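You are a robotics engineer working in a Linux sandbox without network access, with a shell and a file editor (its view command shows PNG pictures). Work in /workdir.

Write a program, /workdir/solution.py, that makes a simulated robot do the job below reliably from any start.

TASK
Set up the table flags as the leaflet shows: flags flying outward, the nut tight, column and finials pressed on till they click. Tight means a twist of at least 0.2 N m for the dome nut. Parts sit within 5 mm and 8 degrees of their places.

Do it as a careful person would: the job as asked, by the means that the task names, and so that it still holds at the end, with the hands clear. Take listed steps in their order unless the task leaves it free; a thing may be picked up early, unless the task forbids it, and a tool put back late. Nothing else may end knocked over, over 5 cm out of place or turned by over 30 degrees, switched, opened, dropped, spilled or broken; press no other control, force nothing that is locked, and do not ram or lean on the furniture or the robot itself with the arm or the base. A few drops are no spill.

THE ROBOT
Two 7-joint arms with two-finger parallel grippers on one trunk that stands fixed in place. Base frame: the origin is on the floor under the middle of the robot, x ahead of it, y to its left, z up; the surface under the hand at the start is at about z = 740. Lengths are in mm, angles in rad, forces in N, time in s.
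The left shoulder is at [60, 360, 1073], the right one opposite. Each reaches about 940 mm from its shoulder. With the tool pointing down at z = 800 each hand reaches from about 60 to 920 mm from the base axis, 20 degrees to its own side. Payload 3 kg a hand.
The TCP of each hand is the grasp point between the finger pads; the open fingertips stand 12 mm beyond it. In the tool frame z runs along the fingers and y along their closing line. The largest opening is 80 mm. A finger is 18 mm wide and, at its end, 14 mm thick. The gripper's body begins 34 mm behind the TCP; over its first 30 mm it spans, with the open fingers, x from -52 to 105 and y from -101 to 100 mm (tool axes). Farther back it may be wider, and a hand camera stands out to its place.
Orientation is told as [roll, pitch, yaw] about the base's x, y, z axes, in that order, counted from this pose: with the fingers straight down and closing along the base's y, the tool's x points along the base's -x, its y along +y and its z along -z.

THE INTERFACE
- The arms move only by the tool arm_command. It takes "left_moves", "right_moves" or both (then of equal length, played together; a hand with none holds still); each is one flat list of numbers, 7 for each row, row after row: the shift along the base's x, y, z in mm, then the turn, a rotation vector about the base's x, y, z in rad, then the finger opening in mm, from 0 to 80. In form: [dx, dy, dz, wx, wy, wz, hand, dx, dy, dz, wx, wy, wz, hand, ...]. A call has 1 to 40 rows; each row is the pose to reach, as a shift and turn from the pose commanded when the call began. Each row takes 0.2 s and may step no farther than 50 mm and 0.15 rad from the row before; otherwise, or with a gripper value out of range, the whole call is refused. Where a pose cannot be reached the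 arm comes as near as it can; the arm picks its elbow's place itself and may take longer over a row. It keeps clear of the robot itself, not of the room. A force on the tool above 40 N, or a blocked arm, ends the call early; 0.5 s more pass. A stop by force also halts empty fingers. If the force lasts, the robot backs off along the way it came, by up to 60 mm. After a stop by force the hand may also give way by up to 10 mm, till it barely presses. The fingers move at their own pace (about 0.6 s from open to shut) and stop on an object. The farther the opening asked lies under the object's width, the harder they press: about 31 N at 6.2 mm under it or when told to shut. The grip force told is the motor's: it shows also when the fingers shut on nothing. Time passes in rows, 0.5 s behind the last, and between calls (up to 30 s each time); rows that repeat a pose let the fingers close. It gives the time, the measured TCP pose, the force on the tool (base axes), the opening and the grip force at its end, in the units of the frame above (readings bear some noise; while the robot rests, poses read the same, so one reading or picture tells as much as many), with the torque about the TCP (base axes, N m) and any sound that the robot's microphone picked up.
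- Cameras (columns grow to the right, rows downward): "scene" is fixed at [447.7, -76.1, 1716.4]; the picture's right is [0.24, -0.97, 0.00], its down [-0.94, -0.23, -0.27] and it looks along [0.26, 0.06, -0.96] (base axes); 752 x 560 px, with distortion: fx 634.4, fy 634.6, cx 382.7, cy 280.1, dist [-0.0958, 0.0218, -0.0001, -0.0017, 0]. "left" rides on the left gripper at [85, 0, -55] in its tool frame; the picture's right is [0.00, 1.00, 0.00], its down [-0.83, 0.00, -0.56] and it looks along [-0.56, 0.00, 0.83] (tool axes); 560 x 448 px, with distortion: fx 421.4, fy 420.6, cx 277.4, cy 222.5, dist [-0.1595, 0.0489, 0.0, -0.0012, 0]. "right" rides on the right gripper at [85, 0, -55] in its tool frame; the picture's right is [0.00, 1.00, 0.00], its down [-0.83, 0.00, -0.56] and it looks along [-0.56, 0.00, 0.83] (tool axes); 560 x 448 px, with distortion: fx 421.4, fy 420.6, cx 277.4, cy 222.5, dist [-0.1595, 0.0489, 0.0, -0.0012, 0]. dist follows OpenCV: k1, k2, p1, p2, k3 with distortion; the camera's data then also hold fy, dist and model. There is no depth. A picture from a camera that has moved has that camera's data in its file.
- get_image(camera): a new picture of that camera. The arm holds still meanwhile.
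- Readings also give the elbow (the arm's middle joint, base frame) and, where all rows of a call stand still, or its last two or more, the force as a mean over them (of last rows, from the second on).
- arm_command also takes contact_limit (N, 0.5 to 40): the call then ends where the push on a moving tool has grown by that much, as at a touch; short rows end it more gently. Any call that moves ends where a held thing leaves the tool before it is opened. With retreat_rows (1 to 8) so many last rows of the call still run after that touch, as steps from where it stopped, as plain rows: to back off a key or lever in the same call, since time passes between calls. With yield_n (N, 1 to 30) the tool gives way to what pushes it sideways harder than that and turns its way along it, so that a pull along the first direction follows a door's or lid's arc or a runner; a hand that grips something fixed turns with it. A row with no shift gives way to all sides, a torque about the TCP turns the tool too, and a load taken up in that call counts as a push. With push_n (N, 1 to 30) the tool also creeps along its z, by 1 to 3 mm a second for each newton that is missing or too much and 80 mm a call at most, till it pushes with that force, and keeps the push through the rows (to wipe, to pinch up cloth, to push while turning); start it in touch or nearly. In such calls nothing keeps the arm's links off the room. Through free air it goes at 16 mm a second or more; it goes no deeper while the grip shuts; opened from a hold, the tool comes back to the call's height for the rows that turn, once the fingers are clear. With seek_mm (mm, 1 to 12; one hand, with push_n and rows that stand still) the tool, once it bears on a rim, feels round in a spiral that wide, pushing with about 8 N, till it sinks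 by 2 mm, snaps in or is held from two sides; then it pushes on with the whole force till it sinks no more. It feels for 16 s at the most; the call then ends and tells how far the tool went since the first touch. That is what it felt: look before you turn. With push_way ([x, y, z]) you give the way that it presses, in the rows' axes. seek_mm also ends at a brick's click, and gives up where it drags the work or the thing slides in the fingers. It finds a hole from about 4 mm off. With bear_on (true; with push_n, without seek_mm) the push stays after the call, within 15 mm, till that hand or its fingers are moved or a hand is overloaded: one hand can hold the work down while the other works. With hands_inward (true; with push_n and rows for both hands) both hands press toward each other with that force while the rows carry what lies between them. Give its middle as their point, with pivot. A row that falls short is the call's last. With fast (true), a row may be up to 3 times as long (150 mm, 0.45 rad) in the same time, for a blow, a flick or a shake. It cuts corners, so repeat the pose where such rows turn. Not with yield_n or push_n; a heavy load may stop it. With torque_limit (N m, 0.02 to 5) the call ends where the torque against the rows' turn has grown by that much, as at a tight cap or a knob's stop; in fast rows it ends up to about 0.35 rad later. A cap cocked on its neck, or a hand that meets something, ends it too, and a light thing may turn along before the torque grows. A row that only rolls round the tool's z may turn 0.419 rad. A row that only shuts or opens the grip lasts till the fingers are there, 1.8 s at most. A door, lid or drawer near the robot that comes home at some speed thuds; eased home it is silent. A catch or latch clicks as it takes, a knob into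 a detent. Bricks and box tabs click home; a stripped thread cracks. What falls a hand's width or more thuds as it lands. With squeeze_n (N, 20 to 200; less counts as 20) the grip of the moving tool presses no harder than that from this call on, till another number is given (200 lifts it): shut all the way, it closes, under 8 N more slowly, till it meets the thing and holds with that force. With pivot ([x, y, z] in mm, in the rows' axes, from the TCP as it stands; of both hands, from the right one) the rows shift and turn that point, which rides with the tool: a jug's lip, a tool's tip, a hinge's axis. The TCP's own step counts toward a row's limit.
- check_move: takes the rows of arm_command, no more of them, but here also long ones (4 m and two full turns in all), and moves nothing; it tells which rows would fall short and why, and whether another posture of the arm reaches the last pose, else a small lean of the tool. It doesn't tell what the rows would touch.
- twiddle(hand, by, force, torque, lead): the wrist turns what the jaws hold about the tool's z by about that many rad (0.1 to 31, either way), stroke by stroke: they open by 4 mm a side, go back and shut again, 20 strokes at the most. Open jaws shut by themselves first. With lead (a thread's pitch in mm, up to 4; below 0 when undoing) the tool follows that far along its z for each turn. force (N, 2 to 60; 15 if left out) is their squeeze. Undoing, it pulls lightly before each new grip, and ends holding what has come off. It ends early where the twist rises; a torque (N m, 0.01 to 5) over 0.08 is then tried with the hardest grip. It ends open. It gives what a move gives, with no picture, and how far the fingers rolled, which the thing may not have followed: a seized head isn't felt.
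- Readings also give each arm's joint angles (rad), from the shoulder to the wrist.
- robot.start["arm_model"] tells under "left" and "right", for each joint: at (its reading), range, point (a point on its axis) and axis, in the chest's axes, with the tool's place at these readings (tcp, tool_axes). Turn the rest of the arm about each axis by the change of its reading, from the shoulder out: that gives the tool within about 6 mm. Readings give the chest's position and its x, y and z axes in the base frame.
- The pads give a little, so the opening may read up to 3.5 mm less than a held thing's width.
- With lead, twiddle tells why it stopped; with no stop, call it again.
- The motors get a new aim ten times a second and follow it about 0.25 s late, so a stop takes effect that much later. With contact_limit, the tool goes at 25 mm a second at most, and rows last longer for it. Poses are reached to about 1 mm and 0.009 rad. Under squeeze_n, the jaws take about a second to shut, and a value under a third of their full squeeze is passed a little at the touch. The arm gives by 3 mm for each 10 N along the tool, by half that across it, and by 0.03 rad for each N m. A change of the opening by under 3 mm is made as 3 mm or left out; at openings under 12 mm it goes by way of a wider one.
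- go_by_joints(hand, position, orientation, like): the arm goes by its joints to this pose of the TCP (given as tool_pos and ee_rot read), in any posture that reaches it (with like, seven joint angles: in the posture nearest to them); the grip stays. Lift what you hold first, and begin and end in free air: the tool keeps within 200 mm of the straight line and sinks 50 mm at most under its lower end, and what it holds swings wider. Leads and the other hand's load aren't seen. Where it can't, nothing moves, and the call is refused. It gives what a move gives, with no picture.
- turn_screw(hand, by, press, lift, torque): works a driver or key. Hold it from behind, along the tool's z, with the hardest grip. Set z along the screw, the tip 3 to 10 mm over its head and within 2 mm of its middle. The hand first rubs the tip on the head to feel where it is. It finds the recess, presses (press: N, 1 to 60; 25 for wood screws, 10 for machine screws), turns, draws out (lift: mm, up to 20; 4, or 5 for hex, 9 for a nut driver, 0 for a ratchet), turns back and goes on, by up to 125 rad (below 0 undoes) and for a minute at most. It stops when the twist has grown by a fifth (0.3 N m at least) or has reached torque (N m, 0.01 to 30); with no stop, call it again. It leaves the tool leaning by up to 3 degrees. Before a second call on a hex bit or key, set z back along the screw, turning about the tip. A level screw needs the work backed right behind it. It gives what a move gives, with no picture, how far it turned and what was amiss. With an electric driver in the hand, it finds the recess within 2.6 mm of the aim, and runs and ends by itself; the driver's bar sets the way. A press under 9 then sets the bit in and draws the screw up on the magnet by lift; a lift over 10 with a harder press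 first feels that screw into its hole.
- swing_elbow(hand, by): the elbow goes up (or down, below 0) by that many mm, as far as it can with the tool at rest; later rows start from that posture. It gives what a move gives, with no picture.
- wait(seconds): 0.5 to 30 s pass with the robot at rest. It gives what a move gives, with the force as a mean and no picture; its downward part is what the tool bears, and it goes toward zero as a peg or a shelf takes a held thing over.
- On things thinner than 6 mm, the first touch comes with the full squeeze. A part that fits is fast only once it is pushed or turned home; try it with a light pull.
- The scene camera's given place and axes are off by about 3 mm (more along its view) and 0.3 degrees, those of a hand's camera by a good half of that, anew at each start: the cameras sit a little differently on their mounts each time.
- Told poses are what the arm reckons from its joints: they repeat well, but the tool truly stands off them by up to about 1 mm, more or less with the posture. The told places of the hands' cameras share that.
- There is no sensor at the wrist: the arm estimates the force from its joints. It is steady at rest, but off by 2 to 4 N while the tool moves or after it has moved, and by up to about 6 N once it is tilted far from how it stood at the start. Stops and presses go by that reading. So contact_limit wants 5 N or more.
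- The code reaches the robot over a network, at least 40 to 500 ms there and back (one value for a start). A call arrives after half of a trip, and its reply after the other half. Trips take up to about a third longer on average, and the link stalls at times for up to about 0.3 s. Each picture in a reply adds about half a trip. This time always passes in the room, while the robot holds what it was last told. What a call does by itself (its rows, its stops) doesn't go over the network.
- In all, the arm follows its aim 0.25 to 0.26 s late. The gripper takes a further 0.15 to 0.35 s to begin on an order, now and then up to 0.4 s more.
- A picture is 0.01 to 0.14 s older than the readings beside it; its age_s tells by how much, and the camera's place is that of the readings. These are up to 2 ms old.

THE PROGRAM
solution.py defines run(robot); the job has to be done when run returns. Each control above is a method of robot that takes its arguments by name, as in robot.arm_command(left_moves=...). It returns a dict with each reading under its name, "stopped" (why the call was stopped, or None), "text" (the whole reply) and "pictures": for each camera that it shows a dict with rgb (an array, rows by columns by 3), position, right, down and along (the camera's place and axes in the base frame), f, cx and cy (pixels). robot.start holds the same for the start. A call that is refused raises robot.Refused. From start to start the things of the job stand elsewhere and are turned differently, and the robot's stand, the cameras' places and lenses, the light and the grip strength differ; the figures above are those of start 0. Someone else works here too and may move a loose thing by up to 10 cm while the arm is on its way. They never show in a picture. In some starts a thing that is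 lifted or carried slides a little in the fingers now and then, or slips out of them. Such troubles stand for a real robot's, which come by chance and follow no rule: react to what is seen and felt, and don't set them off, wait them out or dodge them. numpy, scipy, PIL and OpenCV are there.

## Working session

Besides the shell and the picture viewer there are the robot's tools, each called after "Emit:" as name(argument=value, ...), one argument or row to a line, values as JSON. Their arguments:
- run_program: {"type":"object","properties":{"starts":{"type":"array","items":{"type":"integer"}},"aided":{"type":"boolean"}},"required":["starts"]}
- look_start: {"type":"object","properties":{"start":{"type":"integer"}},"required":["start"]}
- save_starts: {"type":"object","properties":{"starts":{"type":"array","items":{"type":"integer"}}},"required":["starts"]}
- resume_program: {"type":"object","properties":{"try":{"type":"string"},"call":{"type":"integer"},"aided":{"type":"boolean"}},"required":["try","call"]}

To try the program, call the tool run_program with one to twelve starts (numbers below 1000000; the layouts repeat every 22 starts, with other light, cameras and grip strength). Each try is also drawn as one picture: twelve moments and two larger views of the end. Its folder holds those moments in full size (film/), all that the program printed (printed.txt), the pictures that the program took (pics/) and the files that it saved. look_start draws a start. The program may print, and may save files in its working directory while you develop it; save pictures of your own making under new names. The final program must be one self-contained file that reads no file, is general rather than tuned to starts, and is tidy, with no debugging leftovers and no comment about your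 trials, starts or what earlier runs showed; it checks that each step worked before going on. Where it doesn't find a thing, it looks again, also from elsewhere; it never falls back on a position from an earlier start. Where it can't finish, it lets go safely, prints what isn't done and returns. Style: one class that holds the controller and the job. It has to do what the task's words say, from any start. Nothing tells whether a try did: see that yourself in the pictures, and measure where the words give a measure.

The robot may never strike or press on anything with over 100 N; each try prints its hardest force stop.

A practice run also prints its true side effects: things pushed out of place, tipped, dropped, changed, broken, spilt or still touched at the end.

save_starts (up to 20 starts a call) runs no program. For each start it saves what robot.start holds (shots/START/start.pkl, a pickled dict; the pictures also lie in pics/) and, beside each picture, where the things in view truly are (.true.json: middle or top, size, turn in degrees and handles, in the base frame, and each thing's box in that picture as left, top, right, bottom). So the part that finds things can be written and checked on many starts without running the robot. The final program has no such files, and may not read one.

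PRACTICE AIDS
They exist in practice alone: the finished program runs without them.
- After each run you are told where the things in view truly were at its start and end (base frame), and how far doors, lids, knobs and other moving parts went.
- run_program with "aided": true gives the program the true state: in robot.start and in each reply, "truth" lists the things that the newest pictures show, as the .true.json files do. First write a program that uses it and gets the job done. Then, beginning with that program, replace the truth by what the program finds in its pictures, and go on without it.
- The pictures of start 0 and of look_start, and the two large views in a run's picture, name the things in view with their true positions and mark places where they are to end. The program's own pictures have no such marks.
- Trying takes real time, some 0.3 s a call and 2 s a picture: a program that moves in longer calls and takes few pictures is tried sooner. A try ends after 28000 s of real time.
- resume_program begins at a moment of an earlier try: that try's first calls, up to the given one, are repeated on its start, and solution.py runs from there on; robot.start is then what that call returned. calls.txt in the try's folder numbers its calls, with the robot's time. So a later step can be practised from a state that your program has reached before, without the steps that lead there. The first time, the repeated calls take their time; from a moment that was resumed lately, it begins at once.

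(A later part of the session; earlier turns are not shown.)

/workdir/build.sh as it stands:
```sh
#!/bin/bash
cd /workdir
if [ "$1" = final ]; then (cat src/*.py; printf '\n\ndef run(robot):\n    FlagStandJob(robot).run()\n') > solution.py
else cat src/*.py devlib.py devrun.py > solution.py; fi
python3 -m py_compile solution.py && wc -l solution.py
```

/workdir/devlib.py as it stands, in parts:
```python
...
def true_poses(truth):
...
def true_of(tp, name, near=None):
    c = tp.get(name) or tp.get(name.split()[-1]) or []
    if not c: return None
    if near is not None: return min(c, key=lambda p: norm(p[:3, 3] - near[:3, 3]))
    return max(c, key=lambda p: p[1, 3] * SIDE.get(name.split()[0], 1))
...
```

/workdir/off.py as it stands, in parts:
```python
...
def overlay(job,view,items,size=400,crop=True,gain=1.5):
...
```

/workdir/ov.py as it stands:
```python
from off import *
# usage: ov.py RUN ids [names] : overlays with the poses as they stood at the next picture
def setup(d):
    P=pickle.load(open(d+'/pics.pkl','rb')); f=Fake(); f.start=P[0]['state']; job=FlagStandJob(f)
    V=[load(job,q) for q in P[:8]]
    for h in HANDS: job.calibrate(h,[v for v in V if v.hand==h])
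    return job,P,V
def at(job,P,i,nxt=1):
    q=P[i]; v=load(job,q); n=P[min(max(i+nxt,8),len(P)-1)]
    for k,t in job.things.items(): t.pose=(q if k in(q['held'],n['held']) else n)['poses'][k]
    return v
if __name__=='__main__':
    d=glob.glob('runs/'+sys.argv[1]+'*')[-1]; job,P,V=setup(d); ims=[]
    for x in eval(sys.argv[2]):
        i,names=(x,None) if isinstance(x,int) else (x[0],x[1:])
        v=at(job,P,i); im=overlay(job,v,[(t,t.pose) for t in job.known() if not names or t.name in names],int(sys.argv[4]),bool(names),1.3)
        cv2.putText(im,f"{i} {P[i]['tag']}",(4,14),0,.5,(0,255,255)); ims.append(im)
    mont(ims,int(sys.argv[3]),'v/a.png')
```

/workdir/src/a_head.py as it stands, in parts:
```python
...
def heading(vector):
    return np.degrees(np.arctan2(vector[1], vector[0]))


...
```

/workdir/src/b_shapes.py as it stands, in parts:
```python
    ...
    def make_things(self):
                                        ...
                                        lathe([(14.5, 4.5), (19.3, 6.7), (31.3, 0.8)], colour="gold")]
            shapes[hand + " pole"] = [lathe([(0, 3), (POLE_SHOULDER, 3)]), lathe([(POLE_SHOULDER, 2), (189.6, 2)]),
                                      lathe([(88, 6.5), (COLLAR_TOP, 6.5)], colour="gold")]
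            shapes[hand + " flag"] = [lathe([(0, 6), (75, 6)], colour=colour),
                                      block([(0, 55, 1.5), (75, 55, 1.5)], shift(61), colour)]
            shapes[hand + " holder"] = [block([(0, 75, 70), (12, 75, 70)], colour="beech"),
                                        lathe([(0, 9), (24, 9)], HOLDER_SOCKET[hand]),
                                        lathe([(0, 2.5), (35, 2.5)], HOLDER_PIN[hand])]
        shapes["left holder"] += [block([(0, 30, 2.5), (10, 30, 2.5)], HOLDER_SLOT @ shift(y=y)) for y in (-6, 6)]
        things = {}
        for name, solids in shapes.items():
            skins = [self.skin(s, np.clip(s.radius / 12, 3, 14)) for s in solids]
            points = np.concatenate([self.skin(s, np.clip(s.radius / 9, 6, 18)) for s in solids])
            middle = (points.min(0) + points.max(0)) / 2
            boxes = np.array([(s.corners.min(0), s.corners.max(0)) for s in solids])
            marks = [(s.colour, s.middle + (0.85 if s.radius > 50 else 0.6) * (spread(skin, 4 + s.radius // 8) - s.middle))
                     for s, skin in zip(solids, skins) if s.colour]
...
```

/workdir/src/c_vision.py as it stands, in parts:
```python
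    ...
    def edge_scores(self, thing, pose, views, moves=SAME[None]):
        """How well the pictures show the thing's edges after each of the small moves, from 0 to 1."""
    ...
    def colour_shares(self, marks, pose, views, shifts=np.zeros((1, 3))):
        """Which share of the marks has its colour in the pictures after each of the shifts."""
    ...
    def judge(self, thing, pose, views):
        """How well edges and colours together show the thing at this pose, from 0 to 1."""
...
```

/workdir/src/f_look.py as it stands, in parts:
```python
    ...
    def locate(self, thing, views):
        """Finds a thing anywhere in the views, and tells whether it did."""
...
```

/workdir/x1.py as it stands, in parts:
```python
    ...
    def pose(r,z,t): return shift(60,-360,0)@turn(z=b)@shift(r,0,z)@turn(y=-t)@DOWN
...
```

```bash
cd /workdir && cat src/f_look.py
```

```text
    # ------------------------------------------------------------------ keeping track

    def riders(self, thing):
        """The thing and all that stands on it."""
        return [thing] + [rider for t in self.known() if t.on is thing for rider in self.riders(t)]

    def move_to(self, thing, pose):
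        """Notes a new pose of a thing, and so of all that stands on it."""
        if thing.pose is not None:
            for rider in self.riders(thing)[1:]:
                rider.pose = pose @ inv(thing.pose) @ rider.pose
        thing.pose = pose

    def seat(self, thing):
        """The part that a thing is put on, and its pose there."""
        hand, base = thing.name.split()[0], self.things["base"]
        if thing.kind == "pole":
            yoke = self.things["yoke"]
            flip = 180 * (yoke.pose[:3, 0] @ base.pose[:3, 0] * SIDE[hand] > 0)
            return yoke, yoke.pose @ turn(z=flip) @ POLE_SEAT
        if thing.kind in ("flag", "finial"):
            pole = self.things[hand + " pole"]
            outward = heading(-SIDE[hand] * base.pose[:3, 0] @ pole.pose[:3, :3])
            return pole, pole.pose @ turn(z=outward) @ shift(z=COLLAR_TOP if thing.kind == "flag" else POLE_SHOULDER)
        return base, base.pose @ BASE_SEATS[thing.kind]

    def storage(self, thing):
        """The holder that a pole, a flag or the sign comes in, and its pose there."""
        hand = "left" if thing.kind == "sign" else thing.name.split()[0]
        holder = self.things[hand + " holder"]
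        return holder, holder.pose @ {"pole": HOLDER_SOCKET[hand], "flag": HOLDER_PIN[hand], "sign": HOLDER_SLOT}[thing.kind]

    def refresh(self, thing, views, pose=None):
        """Corrects the pose of a thing that should be about there, and tells whether the views show it."""
        pose = thing.pose if pose is None else pose
        if thing.kind == "pole" and pose[2, 2] > 0.9:
            frame, near, freedom = pose @ shift(z=15), grid(rx=(4, 0.2), ry=(4, 0.2)), (0.7, 0.7, 0.001, 3, 3, 0.001)
        elif thing.kind == "flag" and pose[2, 2] > 0.9:
            frame, near, freedom = pose, grid(x=(4, 1), y=(4, 1), rz=(20, 1)), (5, 5, 0.001, 1, 1, 10)
        else:
            frame, freedom = shift(*carry(pose, thing.middle)), ON_TABLE
            swing = 0 if thing.period == 1 and pose[2, 2] > 0.9 else min(8, 200 / thing.radius)
            near = grid(x=(5, 0.7), y=(5, 0.7), rz=(swing, swing / 4 or 1))
        start = self.best_nearby(thing, pose, views, frame, near)[1] @ inv(pose)
        parts = [(thing, start @ pose)] + [(t, start @ pose @ inv(thing.pose) @ t.pose) for t in self.known()
                                           if t.on is thing and t.kind in ("column", "yoke")]
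        pose = self.fit(parts, views, start @ frame, freedom) @ start @ pose
        thing.score = self.judge(thing, pose, views)
        if thing.score > thing.enough:
            self.move_to(thing, pose)
        return thing.score > thing.enough

    def refit_grip(self, hand, thing, views):
        """Measures how the held thing sits in the fingers, and tells whether it has slid."""
        tool = self.tool[hand]
        views = [Record(**{**vars(view), "pose": tool @ self.mount[hand]}) for view in views]
        firm = tool @ thing.taken
        firm = self.fit([(thing, firm)], views, tool, (0.3, 0.2, 0.3, 0.5, 0.5, 0.3)) @ firm
        slid = self.best_nearby(thing, firm, views, tool, grid(x=(8, 0.8), z=(10, 1), ry=(12, 3)))[1]
        slid = self.fit([(thing, slid)], views, tool, (4, 0.2, 4, 0.5, 5, 0.3)) @ slid
        thing.score, other = (self.edge_scores(thing, pose, views)[0] for pose in (firm, slid))
        has_slid = other > thing.score + 0.08
        thing.grip = inv(tool) @ (slid if has_slid else firm)
        if has_slid:
            thing.taken = thing.grip
        self.set_tool(hand, tool)
        return has_slid

    def sweep(self):
        """Views of the whole table from both hands."""
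        views = []
        for hand in HANDS:
            taken = []
            for x, y, lean, yaw in SURVEY:
                self.travel(hand, shift(x, y * SIDE[hand], 1090) @ turn(y=lean) @ turn(z=yaw) @ DOWN)
                if not self.held[hand]:
                    self.set_fingers(hand, 80)
                taken.append(self.photograph(hand))
            if hand not in self.table_colour:
                self.calibrate(hand, taken)
            views += taken
        return views

    def locate(self, thing, views):
        """Finds a thing anywhere in the views, and tells whether it did."""
        if thing.pose is not None and self.refresh(thing, views):
            return True
        hand = thing.name.split()[0]
        if thing.kind in ("pole", "sign"):
            thing.on, pose = self.storage(thing)
            return self.refresh(thing, views, pose)
        limits = {}
        if thing.kind == "leaflet":
            limits = dict(around=shift(1200) @ turn(z=-90), reach=500, swing=35)
        elif thing.kind == "flag":
            limits = dict(rests=[shift(z=12)])
        elif thing.kind == "holder" and thing.pose is None:
            self.things[hand + " flag"].on = thing
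            limits = dict(around=self.things[hand + " flag"].pose @ inv(HOLDER_PIN[hand]), reach=35, swing=35)
        elif thing.kind == "holder":
            limits = dict(around=thing.pose, reach=130, swing=60)
        thing.score, pose = self.search(thing, views, **limits)
        if thing.score > thing.enough:
            self.move_to(thing, pose)
        return thing.score > thing.enough

    def survey(self):
        """Looks over the table and finds everything that is not yet part of the stand."""
        views = self.sweep()
        for kind in ("leaflet", "base", "flag", "holder", "pole", "sign", "yoke", "finial", "nut", "column"):
            for thing in self.things.values():
                if thing.kind == kind and not thing.fitted and thing.grip is None and not self.locate(thing, views):
                    raise Mishap(f"the {thing.name} is not to be seen")
```

```bash
cd /workdir && cat src/g_job.py
```

```text
    # ------------------------------------------------------------- taking and putting

    def pick(self, thing, plan):
        """Takes a thing as planned, after close looks at it, and lifts it free."""
        hand, handling = plan.hand, HANDLING[thing.kind]
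        thing.pose = plan.source
        self.travel(hand, thing.pose @ plan.grasp @ shift(z=-45), opening=handling.opening)
        views = []
        for back in (22, 0):
            views.append(self.photograph(hand))
            if not self.refresh(thing, views):
                raise Mishap(f"the {thing.name} is not where it was")
            goal = thing.pose @ plan.grasp @ shift(z=-back)
            if self.feel(hand, goal, 10, 4) and norm((self.tool[hand] - goal)[:3, 3]) > 2.5:
                self.glide(hand, goal @ shift(z=back - 45))
                raise Mishap(f"the hand touched something on its way to the {thing.name}")
        self.set_fingers(hand, 0)
        if not 3.5 < self.reading[hand + "_width"] < handling.width + 3:
            self.let_go(hand, handling.opening, -45 * self.tool[hand][:3, 2])
            raise Mishap(f"the fingers missed the {thing.name}")
        miss = inv(self.tool[hand]) @ thing.pose @ plan.grasp
        thing.grip = thing.taken = motion([miss[0, 3], 0, miss[2, 3], 0, rotation_vector(miss)[1], 0]) @ inv(plan.grasp)
        self.held[hand], thing.on, thing.fitted = thing, None, False
        if self.feel(hand, shift(*self.lift_out(thing) * thing.pose[:3, 2]) @ self.tool[hand], 20, 3):
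            raise Mishap(f"the {thing.name} sticks")

    def let_go(self, hand, opening, away):
        """Opens the fingers and draws the hand away."""
        if self.held[hand]:
            self.held[hand].grip = self.held[hand] = None
        self.set_fingers(hand, opening)
        self.glide(hand, shift(*away) @ self.tool[hand], 0.6)

    def ease_off(self, hand, axis, idle):
        """Backs off along the axis till the tool barely presses."""
        excess = self.push(hand, axis) - idle - 2
        if excess > 2:
            self.send(hand, [shift(*0.3 * excess * axis) @ self.tool[hand]])

    def put_down(self, hand, thing, pose, ceiling=1200):
        """Stands the held thing on the table."""
        self.travel(hand, shift(z=self.lift_out(thing)) @ pose @ inv(thing.grip), ceiling)
        self.feel(hand, shift(z=-1.5 - 2 * (thing.kind == "base")) @ pose @ inv(thing.grip), 10, 1.5)
        self.ease_off(hand, UP, 0)
        self.let_go(hand, HANDLING[thing.kind].opening, -45 * self.tool[hand][:3, 2])
        thing.pose = pose
        if not self.refresh(thing, [self.photograph(hand)]):
            raise Mishap(f"the {thing.name} does not stand where it was put")

    def plan_aside(self, thing, keep_off=()):
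        """A plan to move a small part to a free place near the robot, away from the given points too, or None."""
        with self.imagining(len(STEPS)):
            stand = self.obstacles()
        spots = grid(x=(75, 15), y=(315, 15))[:, :3] + [630, 30, TABLE]
        points = np.concatenate([self.obstacles([thing]), stand, *keep_off])[::3]
        room = (cdist(spots[:, :2], points[:, :2]) - np.where(points[:, 2] > TABLE + 70, 30, 0)).min(1)
        room -= norm(thing.points[:, :2], axis=1).max()
        for wanted in (50, 30, 15):
            if (room > wanted).any():
                poses = [shift(*spot) @ turn(z=yaw) for spot in spread(spots[room > wanted], 10)
                         for yaw in range(0, thing.period, 30)]
                plan = self.plan(thing, poses, grasps=self.grasps(thing, rough=True))
                if plan:
                    return plan
        return None

    def set_aside(self, thing, keep_off=()):
        plan = self.plan_aside(thing, keep_off)
        if plan is None:
            raise Mishap(f"no hand can get at the {thing.name}")
        self.pick(thing, plan)
        self.put_down(plan.hand, thing, plan.target)

    # ------------------------------------------------------------------- the base

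    @contextmanager
    def imagining(self, steps=None):
        """Lets poses be changed for a thought, first as if so many steps were done, and then puts them back."""
        poses = [(thing, thing.pose) for thing in self.things.values()]
        try:
            if steps is not None:
                self.move_to(self.things["base"], self.site)
                for thing in (self.things[name] for name in STEPS[:steps]):
                    thing.pose = self.seat(thing)[1]
            yield
        finally:
            for thing, pose in poses:
                thing.pose = pose

    def small_parts(self):
        return [t for t in self.known() if t.kind in ("column", "yoke", "nut", "finial") and not t.fitted]

    def plan_fitting(self, thing):
        """The best hand and grip to take a thing to its seat, or None."""
        seat = self.seat(thing)[1]
        ignore = [self.things[name] for name in ("nut", "yoke", "column")] if thing.kind == "sign" else []
        grasps = self.grasps(thing)[:1] if thing.kind == "nut" else None
        return self.plan(thing, [seat], lift=HANDLING[thing.kind].mouth + 15, grasps=grasps, ignore=ignore)

    def rehearse(self, site):
        """What it would cost to put up poles, flags and sign with the base at this site."""
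        cost = 0
        with self.imagining():
            for thing in self.small_parts():
                thing.pose = None
            self.things["base"].pose = site
            for thing in (self.things[name] for name in STEPS):
                if thing.pose is not None:
                    plan = self.plan_fitting(thing)
                    if plan is None:
                        return np.inf
                    cost += plan.cost
                thing.pose = self.seat(thing)[1]
        return cost

    def choose_site(self):
        """A pose for the base, facing the robot, at which both arms can do all the steps."""
        base, small = self.things["base"], self.small_parts()
        fixed = self.obstacles([base, *small])
        middle = np.mean([self.things[hand + " holder"].pose[1, 3] for hand in HANDS])
        sites = []
        for x, y, *_, yaw in grid(x=(60, 20), y=(80, 20), rz=(30, 15)):
            site = shift(670 + x, middle + y, TABLE) @ turn(z=yaw - 90)
            nut = carry(site @ BASE_SEATS["nut"], [0, 0, 13.5])
            reach = min(self.strain(hand, shift(*nut) @ DOWN) for hand in HANDS)
            if self.least_gap(base.boxes, site, fixed) > 10 and reach < np.inf \
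                    and norm(fixed[fixed[:, 2] > nut[2] + 25, :2] - nut[:2], axis=1).min() > 122:
                in_way = sum(self.least_gap(base.boxes, site, carry(t.pose, t.points)) < 14 for t in small)
                sites.append((reach + 6 * in_way + abs(x - 20) / 20 + abs(y) / 20 + abs(yaw) / 10, site))
        sites.sort(key=first)
        best = np.inf, None
        for tried, (cost, site) in enumerate(sites):
            if tried >= 10 and best[1] is not None:
                break
            best = min(best, (cost + self.rehearse(site), site), key=first)
        if best[1] is None:
            raise Mishap("there is no room for the stand")
        return best[1]

    def base_way(self, site, but=()):
        """A plan to carry the base low over the table to a site and the room it sweeps, or None."""
        base = self.things["base"]
        with self.imagining():
            for thing in but:
                thing.pose = None
            plans = [self.plan(base, [site], [hand], grasps=[grasp]) for hand in HANDS for grasp in self.grasps(base)]
            for plan in sorted(filter(None, plans), key=lambda plan: plan.cost)[:4]:
                start, goal = (shift(z=self.lift_out(base)) @ pose @ plan.grasp for pose in (base.pose, site))
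                path = self.route(plan.hand, start, goal, 10, self.obstacles([base]), (base.boxes, inv(plan.grasp)), LOW)
                if path:
                    ways = [self.way(plan.hand, a, b)[0] for a, b in zip([start] + path, path)]
                    plan.swept = np.concatenate([carry(at(share) @ inv(plan.grasp), base.points[::3])
                                                 for at in ways for share in np.linspace(0, 1, 12)])
                    return plan
        return None

    def place_base(self):
        """Takes the base one stage nearer to its site, or a small part out of its way; True once it is there."""
        base, small = self.things["base"], self.small_parts()
        if norm((base.pose - self.site)[:2, 3]) < 6 and norm(rotation_vector(inv(self.site) @ base.pose)) < 5:
            return True
        turned = turn(z=heading(base.pose[:, 0]))
        stops = [self.site] + [shift(x, self.site[1, 3], TABLE) @ turned for x in (710, 670, 630) if x < base.pose[0, 3] - 20]
        for stop in stops:
            plan = self.base_way(stop)
            if plan:
                self.pick(base, plan)
                self.put_down(plan.hand, base, stop, LOW)
                return False
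            plan = self.base_way(stop, small)
            if plan:
                nearest = min(small, key=lambda t: cdist(carry(t.pose, t.points[::9])[:, :2], plan.swept[:, :2]).min())
                self.set_aside(nearest, [plan.swept, carry(self.site, base.points)])
                return False
        raise Mishap("the base cannot be moved")

    def fetching_cost(self, thing):
        """How hard it is to get hold of a small part where it is now."""
        best, points = np.inf, self.obstacles([thing])
        sources = [thing.pose @ spin for spin in self.spins(thing)]
        for (cost, grasp), hand in product(self.grasps(thing, rough=True), HANDS):
            best = cost + self.easiest(hand, thing, sources, grasp, points, self.lift_out(thing), best - cost)[0]
        return best

    def look_ahead(self):
        """Fetches a small part that would be hard to get at in its turn, if now is the time; True if there is none."""
        done = sum(self.things[name].fitted for name in STEPS)
        for thing in sorted(self.small_parts(), key=lambda t: STEPS.index(t.name)):
            with self.imagining(STEPS.index(thing.name)):
                plan = self.plan_fitting(thing)
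            if plan and (plan.cost < 14 or thing.taken is not None):
                continue
            later = []
            for steps in range(done, STEPS.index(thing.name) + 1):
                with self.imagining(steps):
                    later.append(self.fetching_cost(thing))
            if self.fetching_cost(thing) < min(later) + 2 and self.plan_aside(thing):
                self.set_aside(thing)
                return False
        return True

    # ------------------------------------------------------------------ fitting parts

    def line_up(self, hand, thing, spin):
        """Looks at the held thing and its seat from two sides, and returns the seat."""
        height = shift(z=HANDLING[thing.kind].mouth + 14)
        views = []
        for aside in (-34, 34):
            tool = self.seat(thing)[1] @ spin @ height @ inv(thing.grip)
            points, load = self.obstacles([thing]), (thing.boxes, thing.grip)
            free = [pose for pose in (tool @ shift(y=aside), tool @ shift(y=aside / 2))
                    if self.clearance(hand, pose, self.reading[hand + "_width"], points, load) > 5
                    and self.strain(hand, pose, slack=5) < np.inf]
            self.travel(hand, (free + [tool])[0])
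            views.append(self.photograph(hand))
        self.refit_grip(hand, thing, views)
        support = self.seat(thing)[0]
        if not self.refresh(support, views):
            raise Mishap(f"the {support.name} is not where it was")
        return self.seat(thing)[1] @ spin

    def lower(self, hand, thing, seat):
        """Feels the held thing down onto its seat, and returns how far above it the thing stopped."""
        mouth = HANDLING[thing.kind].mouth
        for height in (mouth + 8, mouth + 5, mouth + 3):
            self.glide(hand, seat @ shift(z=height) @ inv(thing.grip))
        self.idle = self.push(hand, seat[:3, 2])
        end = 3 if thing.kind == "sign" else -1.5
        for height, step in ((mouth - 5, 1), (5, 4 if mouth > 30 else 1), (end, 1)):
            if height < (inv(seat) @ thing.pose)[2, 3] and self.feel(hand, seat @ shift(z=height) @ inv(thing.grip), 7, step):
                break
        return (inv(seat) @ thing.pose)[2, 3]

    def press(self, hand, thing, seat, most):
        """Presses the held thing along its seat's axis with growing force, and tells whether it clicked."""
        axis = seat[:3, 2]
        for _ in range(30):
            force = self.push(hand, axis) - self.idle
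            if "snap" in self.heard or force > most or (inv(seat) @ thing.pose)[2, 3] < -4:
                break
            self.send(hand, [shift(*-(1.5 if force < most - 6 else 0.7) * axis) @ self.tool[hand]])
        return "snap" in self.heard

    def insert(self, hand, thing, spin):
        """Puts the held thing into its seat, feeling round where it lands on the rim, and returns the seat."""
        handling = HANDLING[thing.kind]
        for attempt, (x, y) in enumerate(TRIALS):
            if attempt % 5 == 0:
                seat = self.line_up(hand, thing, spin)
            aim = seat @ shift(x, y)
            self.heard = ""
            if self.lower(hand, thing, aim) > handling.home:
                self.press(hand, thing, aim, 8)
            if (inv(aim) @ thing.pose)[2, 3] <= handling.home:
                return aim
            self.glide(hand, aim @ shift(z=handling.mouth + 10) @ inv(thing.grip))
        raise Mishap(f"the {thing.name} does not go in")

    def roll(self, hand, angle, step=22, sink=0, **options):
        """Turns the upright tool clockwise as it sinks, and returns how far it came and whether it was stopped."""
        start, rows = self.tool[hand], int(abs(angle) / step) + 1
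        stopped = self.send(hand, [shift(z=-share * sink) @ start @ turn(z=share * angle)
                                   for share in np.arange(1, rows + 1) / rows], **options)
        return self.attitude(hand, start)[1] - self.attitude(hand, self.tool[hand])[1], stopped

    def screw_on(self, hand):
        """Runs the nut in the fingers down its thread, stroke by stroke, till it has thrice borne the twist."""
        top = self.tool[hand][:3, 3]
        middle = self.attitude(hand, self.tool[hand])[2] - 45 * SIDE[hand]
        turned, stops = 0, 0
        while stops < 3:
            if turned > THREAD + 400:
                raise Mishap("the nut does not get tight")
            room = self.attitude(hand, self.tool[hand])[1] - (middle - 138)
            if stops or room < 30:
                self.set_fingers(hand, 36)
                back = 20 if stops and room < 240 else 276 - room
                self.roll(hand, -back)
                self.glide(hand, shift(*top - min(turned, THREAD) / 360 * UP) @ turn(z=middle - 138 + room + back) @ DOWN)
                self.set_fingers(hand, 0)
                room += back
            slack = THREAD - 100 - turned
            angle, step = (min(room, slack), 22) if slack > 20 and not stops else (min(room, 60), 3)
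            angle, stopped = self.roll(hand, angle, step, angle / 360, torque_limit=TWIST)
            turned, stops = turned + angle, (stops + 1) * stopped
        if turned < THREAD - 500:
            raise Mishap("the nut jams on its thread")

    def install(self, thing):
        """Fits a part to the stand, or moves it to where that can be done; True once it is fitted."""
        if thing.fitted:
            return True
        if thing.grip is None:
            plan = self.plan_fitting(thing)
            if plan is None:
                self.set_aside(thing)
                return False
            thing.spin = inv(self.seat(thing)[1]) @ plan.target
            self.pick(thing, plan)
        hand = next(hand for hand in HANDS if self.held[hand] is thing)
        seat = self.insert(hand, thing, thing.spin)
        if thing.kind in ("column", "finial") and not self.press(hand, thing, seat, 30):
            raise Mishap(f"the {thing.name} does not click")
        self.ease_off(hand, seat[:3, 2], self.idle)
        if thing.kind == "nut":
            self.held[hand] = thing.grip = None
            self.screw_on(hand)
        self.let_go(hand, 13 if thing.kind == "sign" else HANDLING[thing.kind].opening, 42 * seat[:3, 2])
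        thing.on, thing.pose = self.seat(thing)
        thing.fitted = True
        self.refresh(thing, [self.photograph(hand)])
        return True

    def run(self):
        self.survey()
        left, right = (self.things[hand + " finial"] for hand in HANDS)
        left.pose, right.pose = sorted((left.pose, right.pose), key=lambda pose: -pose[1, 3])
        self.site = self.choose_site()
        steps = [self.place_base] + [partial(self.install, self.things[name]) for name in STEPS]
        for step in steps:
            mishaps = 0
            for _ in range(8):
                try:
                    if self.look_ahead() and step():
                        break
                except Mishap as mishap:
                    print(mishap)
                    mishaps += 1
                    if any(self.held.values()) or mishaps > 1:
                        raise
                    self.survey()
            else:
                return
        for hand in HANDS:
            self.travel(hand, PARK[hand])
```

```bash
cd /workdir && cat devlib.py devrun.py dry.py t11.py sv.py lg.sh sub.py; ls runs | tail -30
```

```text
# development only: true poses from the aids
def true_poses(truth):
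    out = {}
    names = {'flag stand base': ('base', (0, 0, 16)), 'two socket yoke': ('yoke', (0, 0, 20.3)), 'flag pole': ('pole', (0, 0, 95)),
             'blue flag': ('left flag', (55, 0, 37.5)), 'red flag': ('right flag', (55, 0, 37.5)), 'welcome sign': ('sign', (0, 0, 18)),
             'square column': ('column', (0, 0, 33)), 'dome nut': ('nut', (0, 0, 10)), 'spear finial': ('finial', (0, 0, 15.3)),
             'flag holder': ('holder', (0, 0, 23.3))}
    seen = set()
    for t in truth or []:
        if t['name'] in names and (t['name'], tuple(t['centre'])) not in seen:
            seen.add((t['name'], tuple(t['centre'])))
            n, c = names[t['name']]
            out.setdefault(n, []).append(shift(*t['centre']) @ turn(z=t['yaw']) @ inv(shift(*c)))
    return out
def true_of(tp, name, near=None):
    c = tp.get(name) or tp.get(name.split()[-1]) or []
    if not c: return None
    if near is not None: return min(c, key=lambda p: norm(p[:3, 3] - near[:3, 3]))
    return max(c, key=lambda p: p[1, 3] * SIDE.get(name.split()[0], 1))
CENTRES = dict(base=(0,0,16), yoke=(0,0,20.3), pole=(0,0,95), flag=(55,0,37.5), sign=(0,0,18), column=(0,0,33), nut=(0,0,10), finial=(0,0,15.3), holder=(0,0,23.3))

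import pickle, time, traceback
np.set_printoptions(precision=1, suppress=True, linewidth=200)
class Spy:
    def __init__(s, robot):
        s.r = robot; s.start = robot.start; s.Refused = robot.Refused; s.n = 0; s.truth = robot.start.get('truth')
    def __getattr__(s, name):
        def call(**k):
            s.n += 1; r = getattr(s.r, name)(**k); s.last = r
            if 'truth' in r and name == 'get_image': s.truth = r['truth']
            ex = [x[:170] for x in r['text'].split('\n') if name != 'get_image' and not x.startswith(('left_', 'right_', 'chest', 'time', 'left joints', 'right joints', 'stops so far'))]
            if ex: log('   !', s.n, ex)
            return r
        return call
LOG = open('log.txt', 'w')
def log(*a): print(*a, file=LOG, flush=True)
def brief(a):
    if isinstance(a, Record): return getattr(a, 'name', None) or (f"plan({a.hand},{a.cost:.1f},tilt {np.degrees(np.arccos(np.clip(-a.grasp[2,2],-1,1))):.0f})" if hasattr(a, 'grasp') else 'rec')
    if isinstance(a, np.ndarray) and a.shape == (4, 4): return f"{a[:3,3]}/{heading(a[:,0]):.0f}"
    if isinstance(a, (list, tuple)): return '[' + ','.join(brief(x) for x in a[:2]) + ']'
    if isinstance(a, float): return f'{a:.2f}'
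    return str(a)[:40]
class Dev(FlagStandJob):
    pics = []; tag = ''
    def photograph(self, hand):
        v = super().photograph(hand)
        self.pics.append(dict(tag=self.tag, cam=hand, pic=self.robot.last['pictures'][hand], truth=self.robot.last.get('truth'), call=self.robot.n,
                              state={k: x for k, x in self.reading.items() if k not in ('pictures', 'truth', 'arm_model')},
                              poses={n: t.pose for n, t in self.things.items()}, held=self.held[hand] and self.held[hand].name))
        v.n = len(self.pics) - 1
        return v
    def errors(self, things):
        tp = true_poses(self.robot.truth); out = []
        for t in things:
            if t.pose is None or t.kind == 'leaflet': continue
            c = np.array(CENTRES[t.kind]); T = true_of(tp, t.name, t.pose)
            if T is not None and norm(carry(t.pose, c) - carry(T, c)) < 150:
                p = max(t.period, 1e-3); out.append(f"{t.name} s={t.score:.2f} err {carry(t.pose, c) - carry(T, c)} {(heading(t.pose[:,0]) - heading(T[:,0]) + p / 2) % p - p / 2:.1f}")
        return out
def traced(name, after):
    f = getattr(FlagStandJob, name)
    def g(self, *a, **k):
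        head = f"[{self.robot.n} p{len(self.pics)} t{self.reading['time']:.0f}] {name}({', '.join(map(brief, a))})"
        if not after: log(head); self.tag = name + ' ' + ' '.join(brief(x) for x in a if isinstance(x, Record))
        t = time.process_time(); r = f(self, *a, **k); t = time.process_time() - t
        if after:
            h = a[0] if a and isinstance(a[0], str) and a[0] in HANDS else None
            log('   ', head, '->', brief(r), f'{t:.1f}s' if t > 1 else '', *self.errors([x for x in a if isinstance(x, Record) and hasattr(x, 'kind')] if name.startswith(('re','loc')) else []),
                *([self.reading[h + '_force'], self.reading[h + '_moment'][2], self.reading[h + '_width'], self.reading[h + '_gripper_force'], self.tool[h][:3, 3]] if h else []))
        return r
    setattr(Dev, name, g)
for n in 'sweep survey pick put_down set_aside install insert place_base screw_on let_go inspect'.split():
    if hasattr(FlagStandJob, n): traced(n, False)
for n in 'refresh refit_grip refit_seat locate feel lower press roll line_up choose_site set_fingers'.split():
    if hasattr(FlagStandJob, n): traced(n, True)
def run(robot):
    job = Dev(Spy(robot))
    try: job.run()
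    except Exception as e: log(traceback.format_exc()); print('FAILED', repr(e))
    finally:
        log('cpu', time.process_time()); pickle.dump(job.pics, open('pics.pkl', 'wb'))
from lay import *
import traceback
from multiprocessing import Pool
LEAF={1:(1009,-45,-84),2:(1085,-171,-79),4:(1050,98,-96),5:(1045,-53,-83),6:(998,48,-93)}
for d in glob.glob('runs/*/leaf.txt'): LEAF[int(d.split('start')[1].split('/')[0])%22]=eval(open(d).read())
class Dry(FlagStandJob):
    def send(s,hand,poses,**o):
        s.set_tool(hand,poses[-1]); s.reading=dict(s.reading); s.heard='snap'; s.reading[hand+'_width']=s.opening[hand] or s.w; s.reading['stopped']=None; return False
    def photograph(s,h): return None
    def refresh(s,*a,**k): return True
    def refit_grip(s,*a): return False
    def survey(s): s.table_colour=dict(left=1,right=1); s.sweep()
    def screw_on(s,*a): pass
    def inspect(s): return True
    def pick(s,t,p):
        s.w=HANDLING[t.kind].width; s.out.append(f"{t.name[0] if ' ' in t.name else ''}{t.kind[:3]}:{p.hand[0].upper()}{p.cost:.0f}/{np.degrees(np.arccos(np.clip(-p.grasp[2,2],-1,1))):.0f}"); super().pick(t,p)
    def put_down(s,h,t,p,*a): s.out[-1]+=f">{p[0,3]:.0f},{p[1,3]:.0f}"+(f",{heading(p[:,0]):.0f}" if t.kind=='base' else ''); super().put_down(h,t,p,*a)
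def make(i):
    job,T=world(i%22); job.__class__=Dry; job.out=[]; job.robot.Refused=KeyError; L=job.things['leaflet']; b=job.things['base'].pose
    for t in job.things.values():
        if t.kind in('flag','pole','sign'): t.on,t.pose=job.storage(t)
    if i%22 in LEAF: x,y,a=LEAF[i%22]; L.pose=shift(x,y,740)@turn(z=a)
    else:
        L.pose=shift(b[0,3]+240,b[1,3],740)@turn(z=-90)
        while job.least_gap(L.boxes,L.pose,np.concatenate([carry(t.pose,t.points) for t in job.known([L])]))<20: L.pose=shift(5)@L.pose
    return job
def one(i):
    job=make(i); t0=time.process_time()
    if any(t.pose is None for t in job.things.values()): return f'{i} missing {[t.name for t in job.things.values() if t.pose is None]}'
    import off; off.print=lambda *a:job.out.append('!!'+' '.join(map(str,a)))
    try: job.run()
    except Exception as e: job.out.append('FAIL '+(repr(e) if isinstance(e,Mishap) else traceback.format_exc()))
    return f"{i} {time.process_time()-t0:.0f}s "+' '.join(job.out)
if __name__=='__main__':
    for r in Pool(2).imap(one,eval(sys.argv[1])): print(r,flush=True)
from dry import *
CASES={3:'yoke',5:'column',7:'column',8:'column',11:'left finial',12:'nut',13:'nut',14:'column',16:'right finial',17:'left finial',18:'right finial',20:'right finial',21:'yoke'}
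def parts(job,hand,tool,width,pts):
    body = np.sort(HAND_BOXES * [1, SIDE[hand], 1], axis=1); arm=job.posture(hand,tool)
    fo = arm.wrist + np.linspace(0, 0.5, 5)[:, None] * (arm.elbow - arm.wrist)
    d={f'box{i}':job.least_gap(body[i:i+1],tool,pts) for i in range(7)}; d['fing']=job.least_gap(job.finger_boxes(width),tool,pts)
    d['wrist']=cdist(pts,carry(tool,WRIST_BALLS)).min()-51; d['fore']=cdist(pts,fo).min()-62; d['fore2']=cdist(pts,fo+75*arm.inward).min()-60
    k=min(d,key=d.get); return d[k],k
def case(i):
    job=make(i); t=job.things[CASES[i]]; pts=job.obstacles([t]); H=HANDLING[t.kind]; R=[]
    for (c,g),h,s in product(job.grasps(t,True),HANDS,job.spins(t)):
        tool=t.pose@s@g
        if job.strain(h,tool)<np.inf: R.append((job.clearance(h,tool,H.width+12,pts),h,tool))
    out=f'{i} {t.name} {t.pose[:2,3]} n={len(R)}'
    if R:
        gap,h,tool=max(R,key=first); a=job.posture(h,tool)
        out+=f" best {gap:.0f} {h} tilt {np.degrees(np.arccos(-tool[2,2])):.0f} str {a.stretch:.0f} bend {a.bend:.0f} side {a.sideways:.0f} "+str([(o.name,k,round(g)) for o in job.known([t]) for g,k in [parts(job,h,tool,H.width+12,carry(o.pose,o.points))] if g<8])
    return out
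for r in Pool(2).imap(case,CASES): print(r)
from ov import *
# survey regression: sv.py RUNPREFIX...
from multiprocessing import Pool
def one(d):
    job,P,V=setup(d); job.sweep=lambda:V; T=sum([p['truth'] or [] for p in P[:8]],[]); tp=true_poses(T)
    L=[t for t in T if t['name']=='leaflet' and t['centre'][1]<400]
    if L: tp['leaflet']=[shift(*L[0]['centre'][:2],740)@turn(z=L[0]['yaw'])]
    t0=time.process_time(); out=d[5:]
    try: job.survey()
    except Exception as e: out+=' FAIL '+repr(e)
    for t in job.known():
        U=true_of(tp,t.name,t.pose); e=0 if U is None else norm((carry(U,t.middle)-carry(t.pose,t.middle))[:2]); a=0 if U is None else abs((heading(t.pose[:,0])-heading(U[:,0])+t.period/2)%t.period-t.period/2)
        out+=f" {t.kind[:2]}{t.score*100:.0f}"+(f"(!{e:.0f},{a:.0f})" if e>3.5 or a>3 else '')
    return out+f' {time.process_time()-t0:.0f}s'
if __name__=='__main__':
    cv2.setNumThreads(1)
    for r in Pool(2).imap(one,sorted(d for p in sys.argv[1:] for d in glob.glob('runs/'+p+'*') if glob.glob(d+'/pics.pkl'))): print(r)
#!/bin/bash
# lg.sh RUNPREFIX [from-pattern] [extra exclude]
grep -v "set_fingers\|locate\|stopped in row${3:+\\|$3}" runs/$1*/log.txt | cut -c1-190 | awk "/${2:-.}/{f=1} f"
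def sub(f,a,b):
    f='src/'+[x for x in __import__('os').listdir('src') if x.startswith(f)][0] if len(f)==1 else f
    s=open(f).read(); assert s.count(a)==1,(f,a,s.count(a)); open(f,'w').write(s.replace(a,b))
013_start27
013_start29
013_start33
013_start36
014_start1
015_start5
016_start6
017_start6
018_start6
019_start6
020_start6
021_start0
021_start1
021_start2
021_start3
021_start4
021_start5
022_start51
022_start52
022_start55
022_start56
022_start57
022_start58
022_start59
022_start60
022_start61
022_start62
022_start64
022_start65
023_start64
```

View /workdir/start0/pics/000_scene.png

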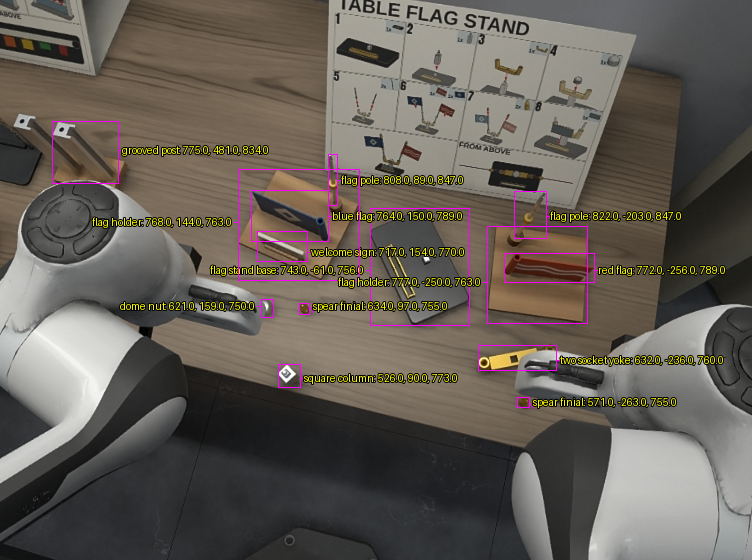

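```bash
cd /workdir && export OMP_NUM_THREADS=1 OPENBLAS_NUM_THREADS=1; ./build.sh; cat off.py lay.py | head -60; time python3 sv.py 015 016 021 022; python3 dry.py "[5,17,21]"
```

```text
1364 solution.py
import pickle,glob,time,sys
exec(''.join(open(f).read() for f in sorted(glob.glob('src/*.py')))+open('devlib.py').read())
from mont import mont
np.set_printoptions(precision=2,suppress=True,linewidth=200)
class Fake:
    start={}
    def get_image(s,camera): return {'pictures':{camera:s.p}}
def load(job,q):
    job.robot.p=q['pic']; job.reading=q['state']; return job.photograph(q['cam'])
def overlay(job,view,items,size=400,crop=True,gain=1.5):
    uv=np.concatenate([job.edges_seen(t,p,view,2.5)[1] for t,p in items]); uv=uv[job.lookup(view.open,uv)>0]
    h,w=view.rgb.shape[:2]
    x0,y0,x1,y1=(*np.maximum(uv.min(0)-12,0).astype(int),*np.minimum(uv.max(0)+12,[w,h]).astype(int)) if crop and len(uv) else (0,0,w,h)
    sc=size/max(x1-x0,y1-y0)
    rgb=view.rgb*gain*100/job.table_colour[view.hand].mean(); rgb=rgb*(1-(view.open[...,None]==0)*np.array([0,.3,0]))
    im=cv2.resize(np.clip(rgb[y0:y1,x0:x1,::-1],0,255).astype(np.uint8),None,fx=sc,fy=sc,interpolation=cv2.INTER_CUBIC)
    for u in (uv-[x0,y0]+.5)*sc-.5: cv2.circle(im,tuple(np.round(u).astype(int).tolist()),int(sc>2),(0,255,0),-1)
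    return np.ascontiguousarray(im[::-1,::-1])
from off import *
from tab import truth
def world(i):
    f=Fake(); f.start=pickle.load(open(f'shots/{i}/start.pkl','rb'))
    job=FlagStandJob(f); T=truth(i); tp=true_poses(T)
    for n,t in job.things.items(): t.pose=true_of(tp,n)
    for h in HANDS: job.things[h+' holder'].pose=job.things[h+' flag'].pose@inv(HOLDER_PIN[h])
    L=[t for t in T if t['name']=='leaflet' and t['centre'][1]<400]
    if L: job.things['leaflet'].pose=shift(*L[0]['centre'][:2],740)@turn(z=L[0]['yaw'])
    return job,T
if __name__=='__main__':
    for i in range(22):
        job,T=world(i); print(i,[(t['name'][:8],t['centre'][:2],t['yaw']) for t in T if 'centre' in t and t['name'] in('leaflet','grooved post','thumb nut')])
015_start5 ba62 co31 yo70 nu44 si65 le68 fi48 po38 fl72 ho52 fi44 po34 fl60 ho56 23s
016_start6 ba64 co40 yo68 nu35 si64 le58 fi49 po41 fl68 ho55 fi49 po38 fl56 ho55 21s
021_start0 ba65 co42 yo70 nu34 si66 le60 fi47 po58 fl72 ho57 fi44 po44 fl62 ho60 21s
021_start1 ba56 co34 yo72 nu40 si53 le72 fi46 po27 fl66 ho49 fi44 po36 fl59 ho55 18s
021_start2 ba66 co32 yo73 nu38 si70 le72(!4,0) fi51 po46 fl73 ho54 fi50 po43 fl60 ho58 21s
021_start3 ba62 co31 yo73 nu41 si66 le71 fi46 po38 fl74 ho54 fi45 po35 fl61 ho54 22s
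021_start4 ba59 co29 yo67 nu37 si54 le77 fi55 po40 fl65 ho49 fi42 po39 fl60 ho54 21s
021_start5 ba62 co31 yo69 nu43 si64 le68 fi49 po37 fl70 ho52 fi46 po37 fl60 ho56 21s
022_start51 ba65 co31 yo71 nu37 si65 le52 fi52 po44 fl66 ho58 fi46 po34 fl57 ho55 17s
022_start52 ba65 co33 yo72 nu37 si54 le61 fi49 po44 fl72 ho57 fi44 po30 fl59 ho50 19s
022_start55 ba58 co35 yo69 nu39 si62 le56 fi45 po34 fl69 ho56 fi45 po35 fl51 ho47 16s
022_start56 ba63 co32 yo70 nu34 si70 le60 fi49 po44 fl70 ho57 fi46 po32 fl54 ho53 16s
022_start57 ba64 co37 yo75 nu35 si69 le71 fi48 po42 fl69 ho59 fi47 po43 fl62 ho62 17s
022_start58 ba62 co32 yo72 nu42 si63 le61 fi46 po42 fl66 ho52 fi46 po33 fl61 ho57 16s
022_start59 ba66 co30 yo72 nu35 si72 le64 fi45 po43 fl72 ho55 fi42 po29 fl63 ho51 16s
022_start60 FAIL Mishap('the left pole is not to be seen') ba63 le65 fl63 ho28(!12,0) fl61 ho58 17s
022_start61 ba63 co31 yo73 nu30 si70 le69(!4,0) fi55 po40 fl71 ho56 fi46 po42 fl57 ho56 17s
022_start62 ba61 co27(!4,0) yo66 nu30(!5,0) si62 le70 fi50 po42 fl70 ho54 fi44 po33 fl54 ho50 19s
022_start64 ba60 co29(!2,3) yo70 nu31 si66 le70 fi49 po42 fl73 ho54 fi45 po38 fl56 ho54 18s
022_start65 ba62 co39 yo72 nu36 si62 le81(!4,0) fi49 po40 fl75 ho56 fi47 po31 fl62 ho52 18s
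5 8s bas:R6/0>690,-56,-75 !!no hand can get at the column !!no hand can get at the column FAIL Mishap('no hand can get at the column')
17 19s bas:R1/0>690,-68,-105 col:L7/10 yok:R5/0 nut:R3/0 lpol:L5/10 rpol:R4/10 lfla:L9/0 rfla:R12/10 !!no hand can get at the left finial !!no hand can get at the left finial FAIL Mishap('no hand can get at the left finial')
21 10s nut:L20/35>570,60 bas:L0/0>690,45,-105 col:L1/0 !!no hand can get at the yoke !!no hand can get at the yoke FAIL Mishap('no hand can get at the yoke')
real	3m20.185s
user	6m18.817s
sys	0m12.583s
```

```bash
cd /workdir && export OMP_NUM_THREADS=1 OPENBLAS_NUM_THREADS=1; cat ov.py; cat > t12.py <<'E'
from ov import *
job,P,V=setup('runs/022_start60'); T=sum([p['truth'] or [] for p in P[:8]],[]); tp=true_poses(T)
for n in ('leaflet','base','left flag','right flag'): print(n, job.locate(job.things[n],V), job.things[n].pose[:2,3], heading(job.things[n].pose[:,0]))
h=job.things['left holder']; U=true_of(tp,'left holder'); F=true_of(tp,'left flag'); print('true',U[:2,3],heading(U[:,0]),F[:2,3],heading(F[:,0]))
print(job.judge(h,U,V), job.edge_scores(h,U,V), job.colour_shares(h.marks,U,V))
job.locate(h,V); print(h.pose[:2,3],heading(h.pose[:,0]),h.score, job.colour_shares(h.marks,h.pose,V))
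ims=[]
for v in V[:4]:
    ims.append(overlay(job,v,[(h,h.pose)],500,crop=False))
    w=Record(**vars(v)); w.rgb=v.rgb*(0.4+0.6*v.colours['beech'][...,None]); ims.append(overlay(job,w,[(h,U)],500,crop=False))
cv2.imwrite('v/a.png',np.vstack([np.hstack(ims[0::2]),np.hstack(ims[1::2])]))
E
python3 t12.py
```

```text
from off import *
# usage: ov.py RUN ids [names] : overlays with the poses as they stood at the next picture
def setup(d):
    P=pickle.load(open(d+'/pics.pkl','rb')); f=Fake(); f.start=P[0]['state']; job=FlagStandJob(f)
    V=[load(job,q) for q in P[:8]]
    for h in HANDS: job.calibrate(h,[v for v in V if v.hand==h])
    return job,P,V
def at(job,P,i,nxt=1):
    q=P[i]; v=load(job,q); n=P[min(max(i+nxt,8),len(P)-1)]
    for k,t in job.things.items(): t.pose=(q if k in(q['held'],n['held']) else n)['poses'][k]
    return v
if __name__=='__main__':
    d=glob.glob('runs/'+sys.argv[1]+'*')[-1]; job,P,V=setup(d); ims=[]
    for x in eval(sys.argv[2]):
        i,names=(x,None) if isinstance(x,int) else (x[0],x[1:])
        v=at(job,P,i); im=overlay(job,v,[(t,t.pose) for t in job.known() if not names or t.name in names],int(sys.argv[4]),bool(names),1.3)
        cv2.putText(im,f"{i} {P[i]['tag']}",(4,14),0,.5,(0,255,255)); ims.append(im)
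    mont(ims,int(sys.argv[3]),'v/a.png')
leaflet True [1042.21   72.9 ] -87.99484082370088
base True [763.49  42.68] -25.821864563268743
left flag True [780.57 209.41] 108.6876140191593
right flag True [ 717.67 -117.3 ] -85.26064418139681
true [770. 259.] -72.0 [781.   209.69] 108.0
0.47786016447429397 [0.48] [0.54]
[772.85 247.65] -72.16369663423868 0.2843712136305223 [0.48]
```

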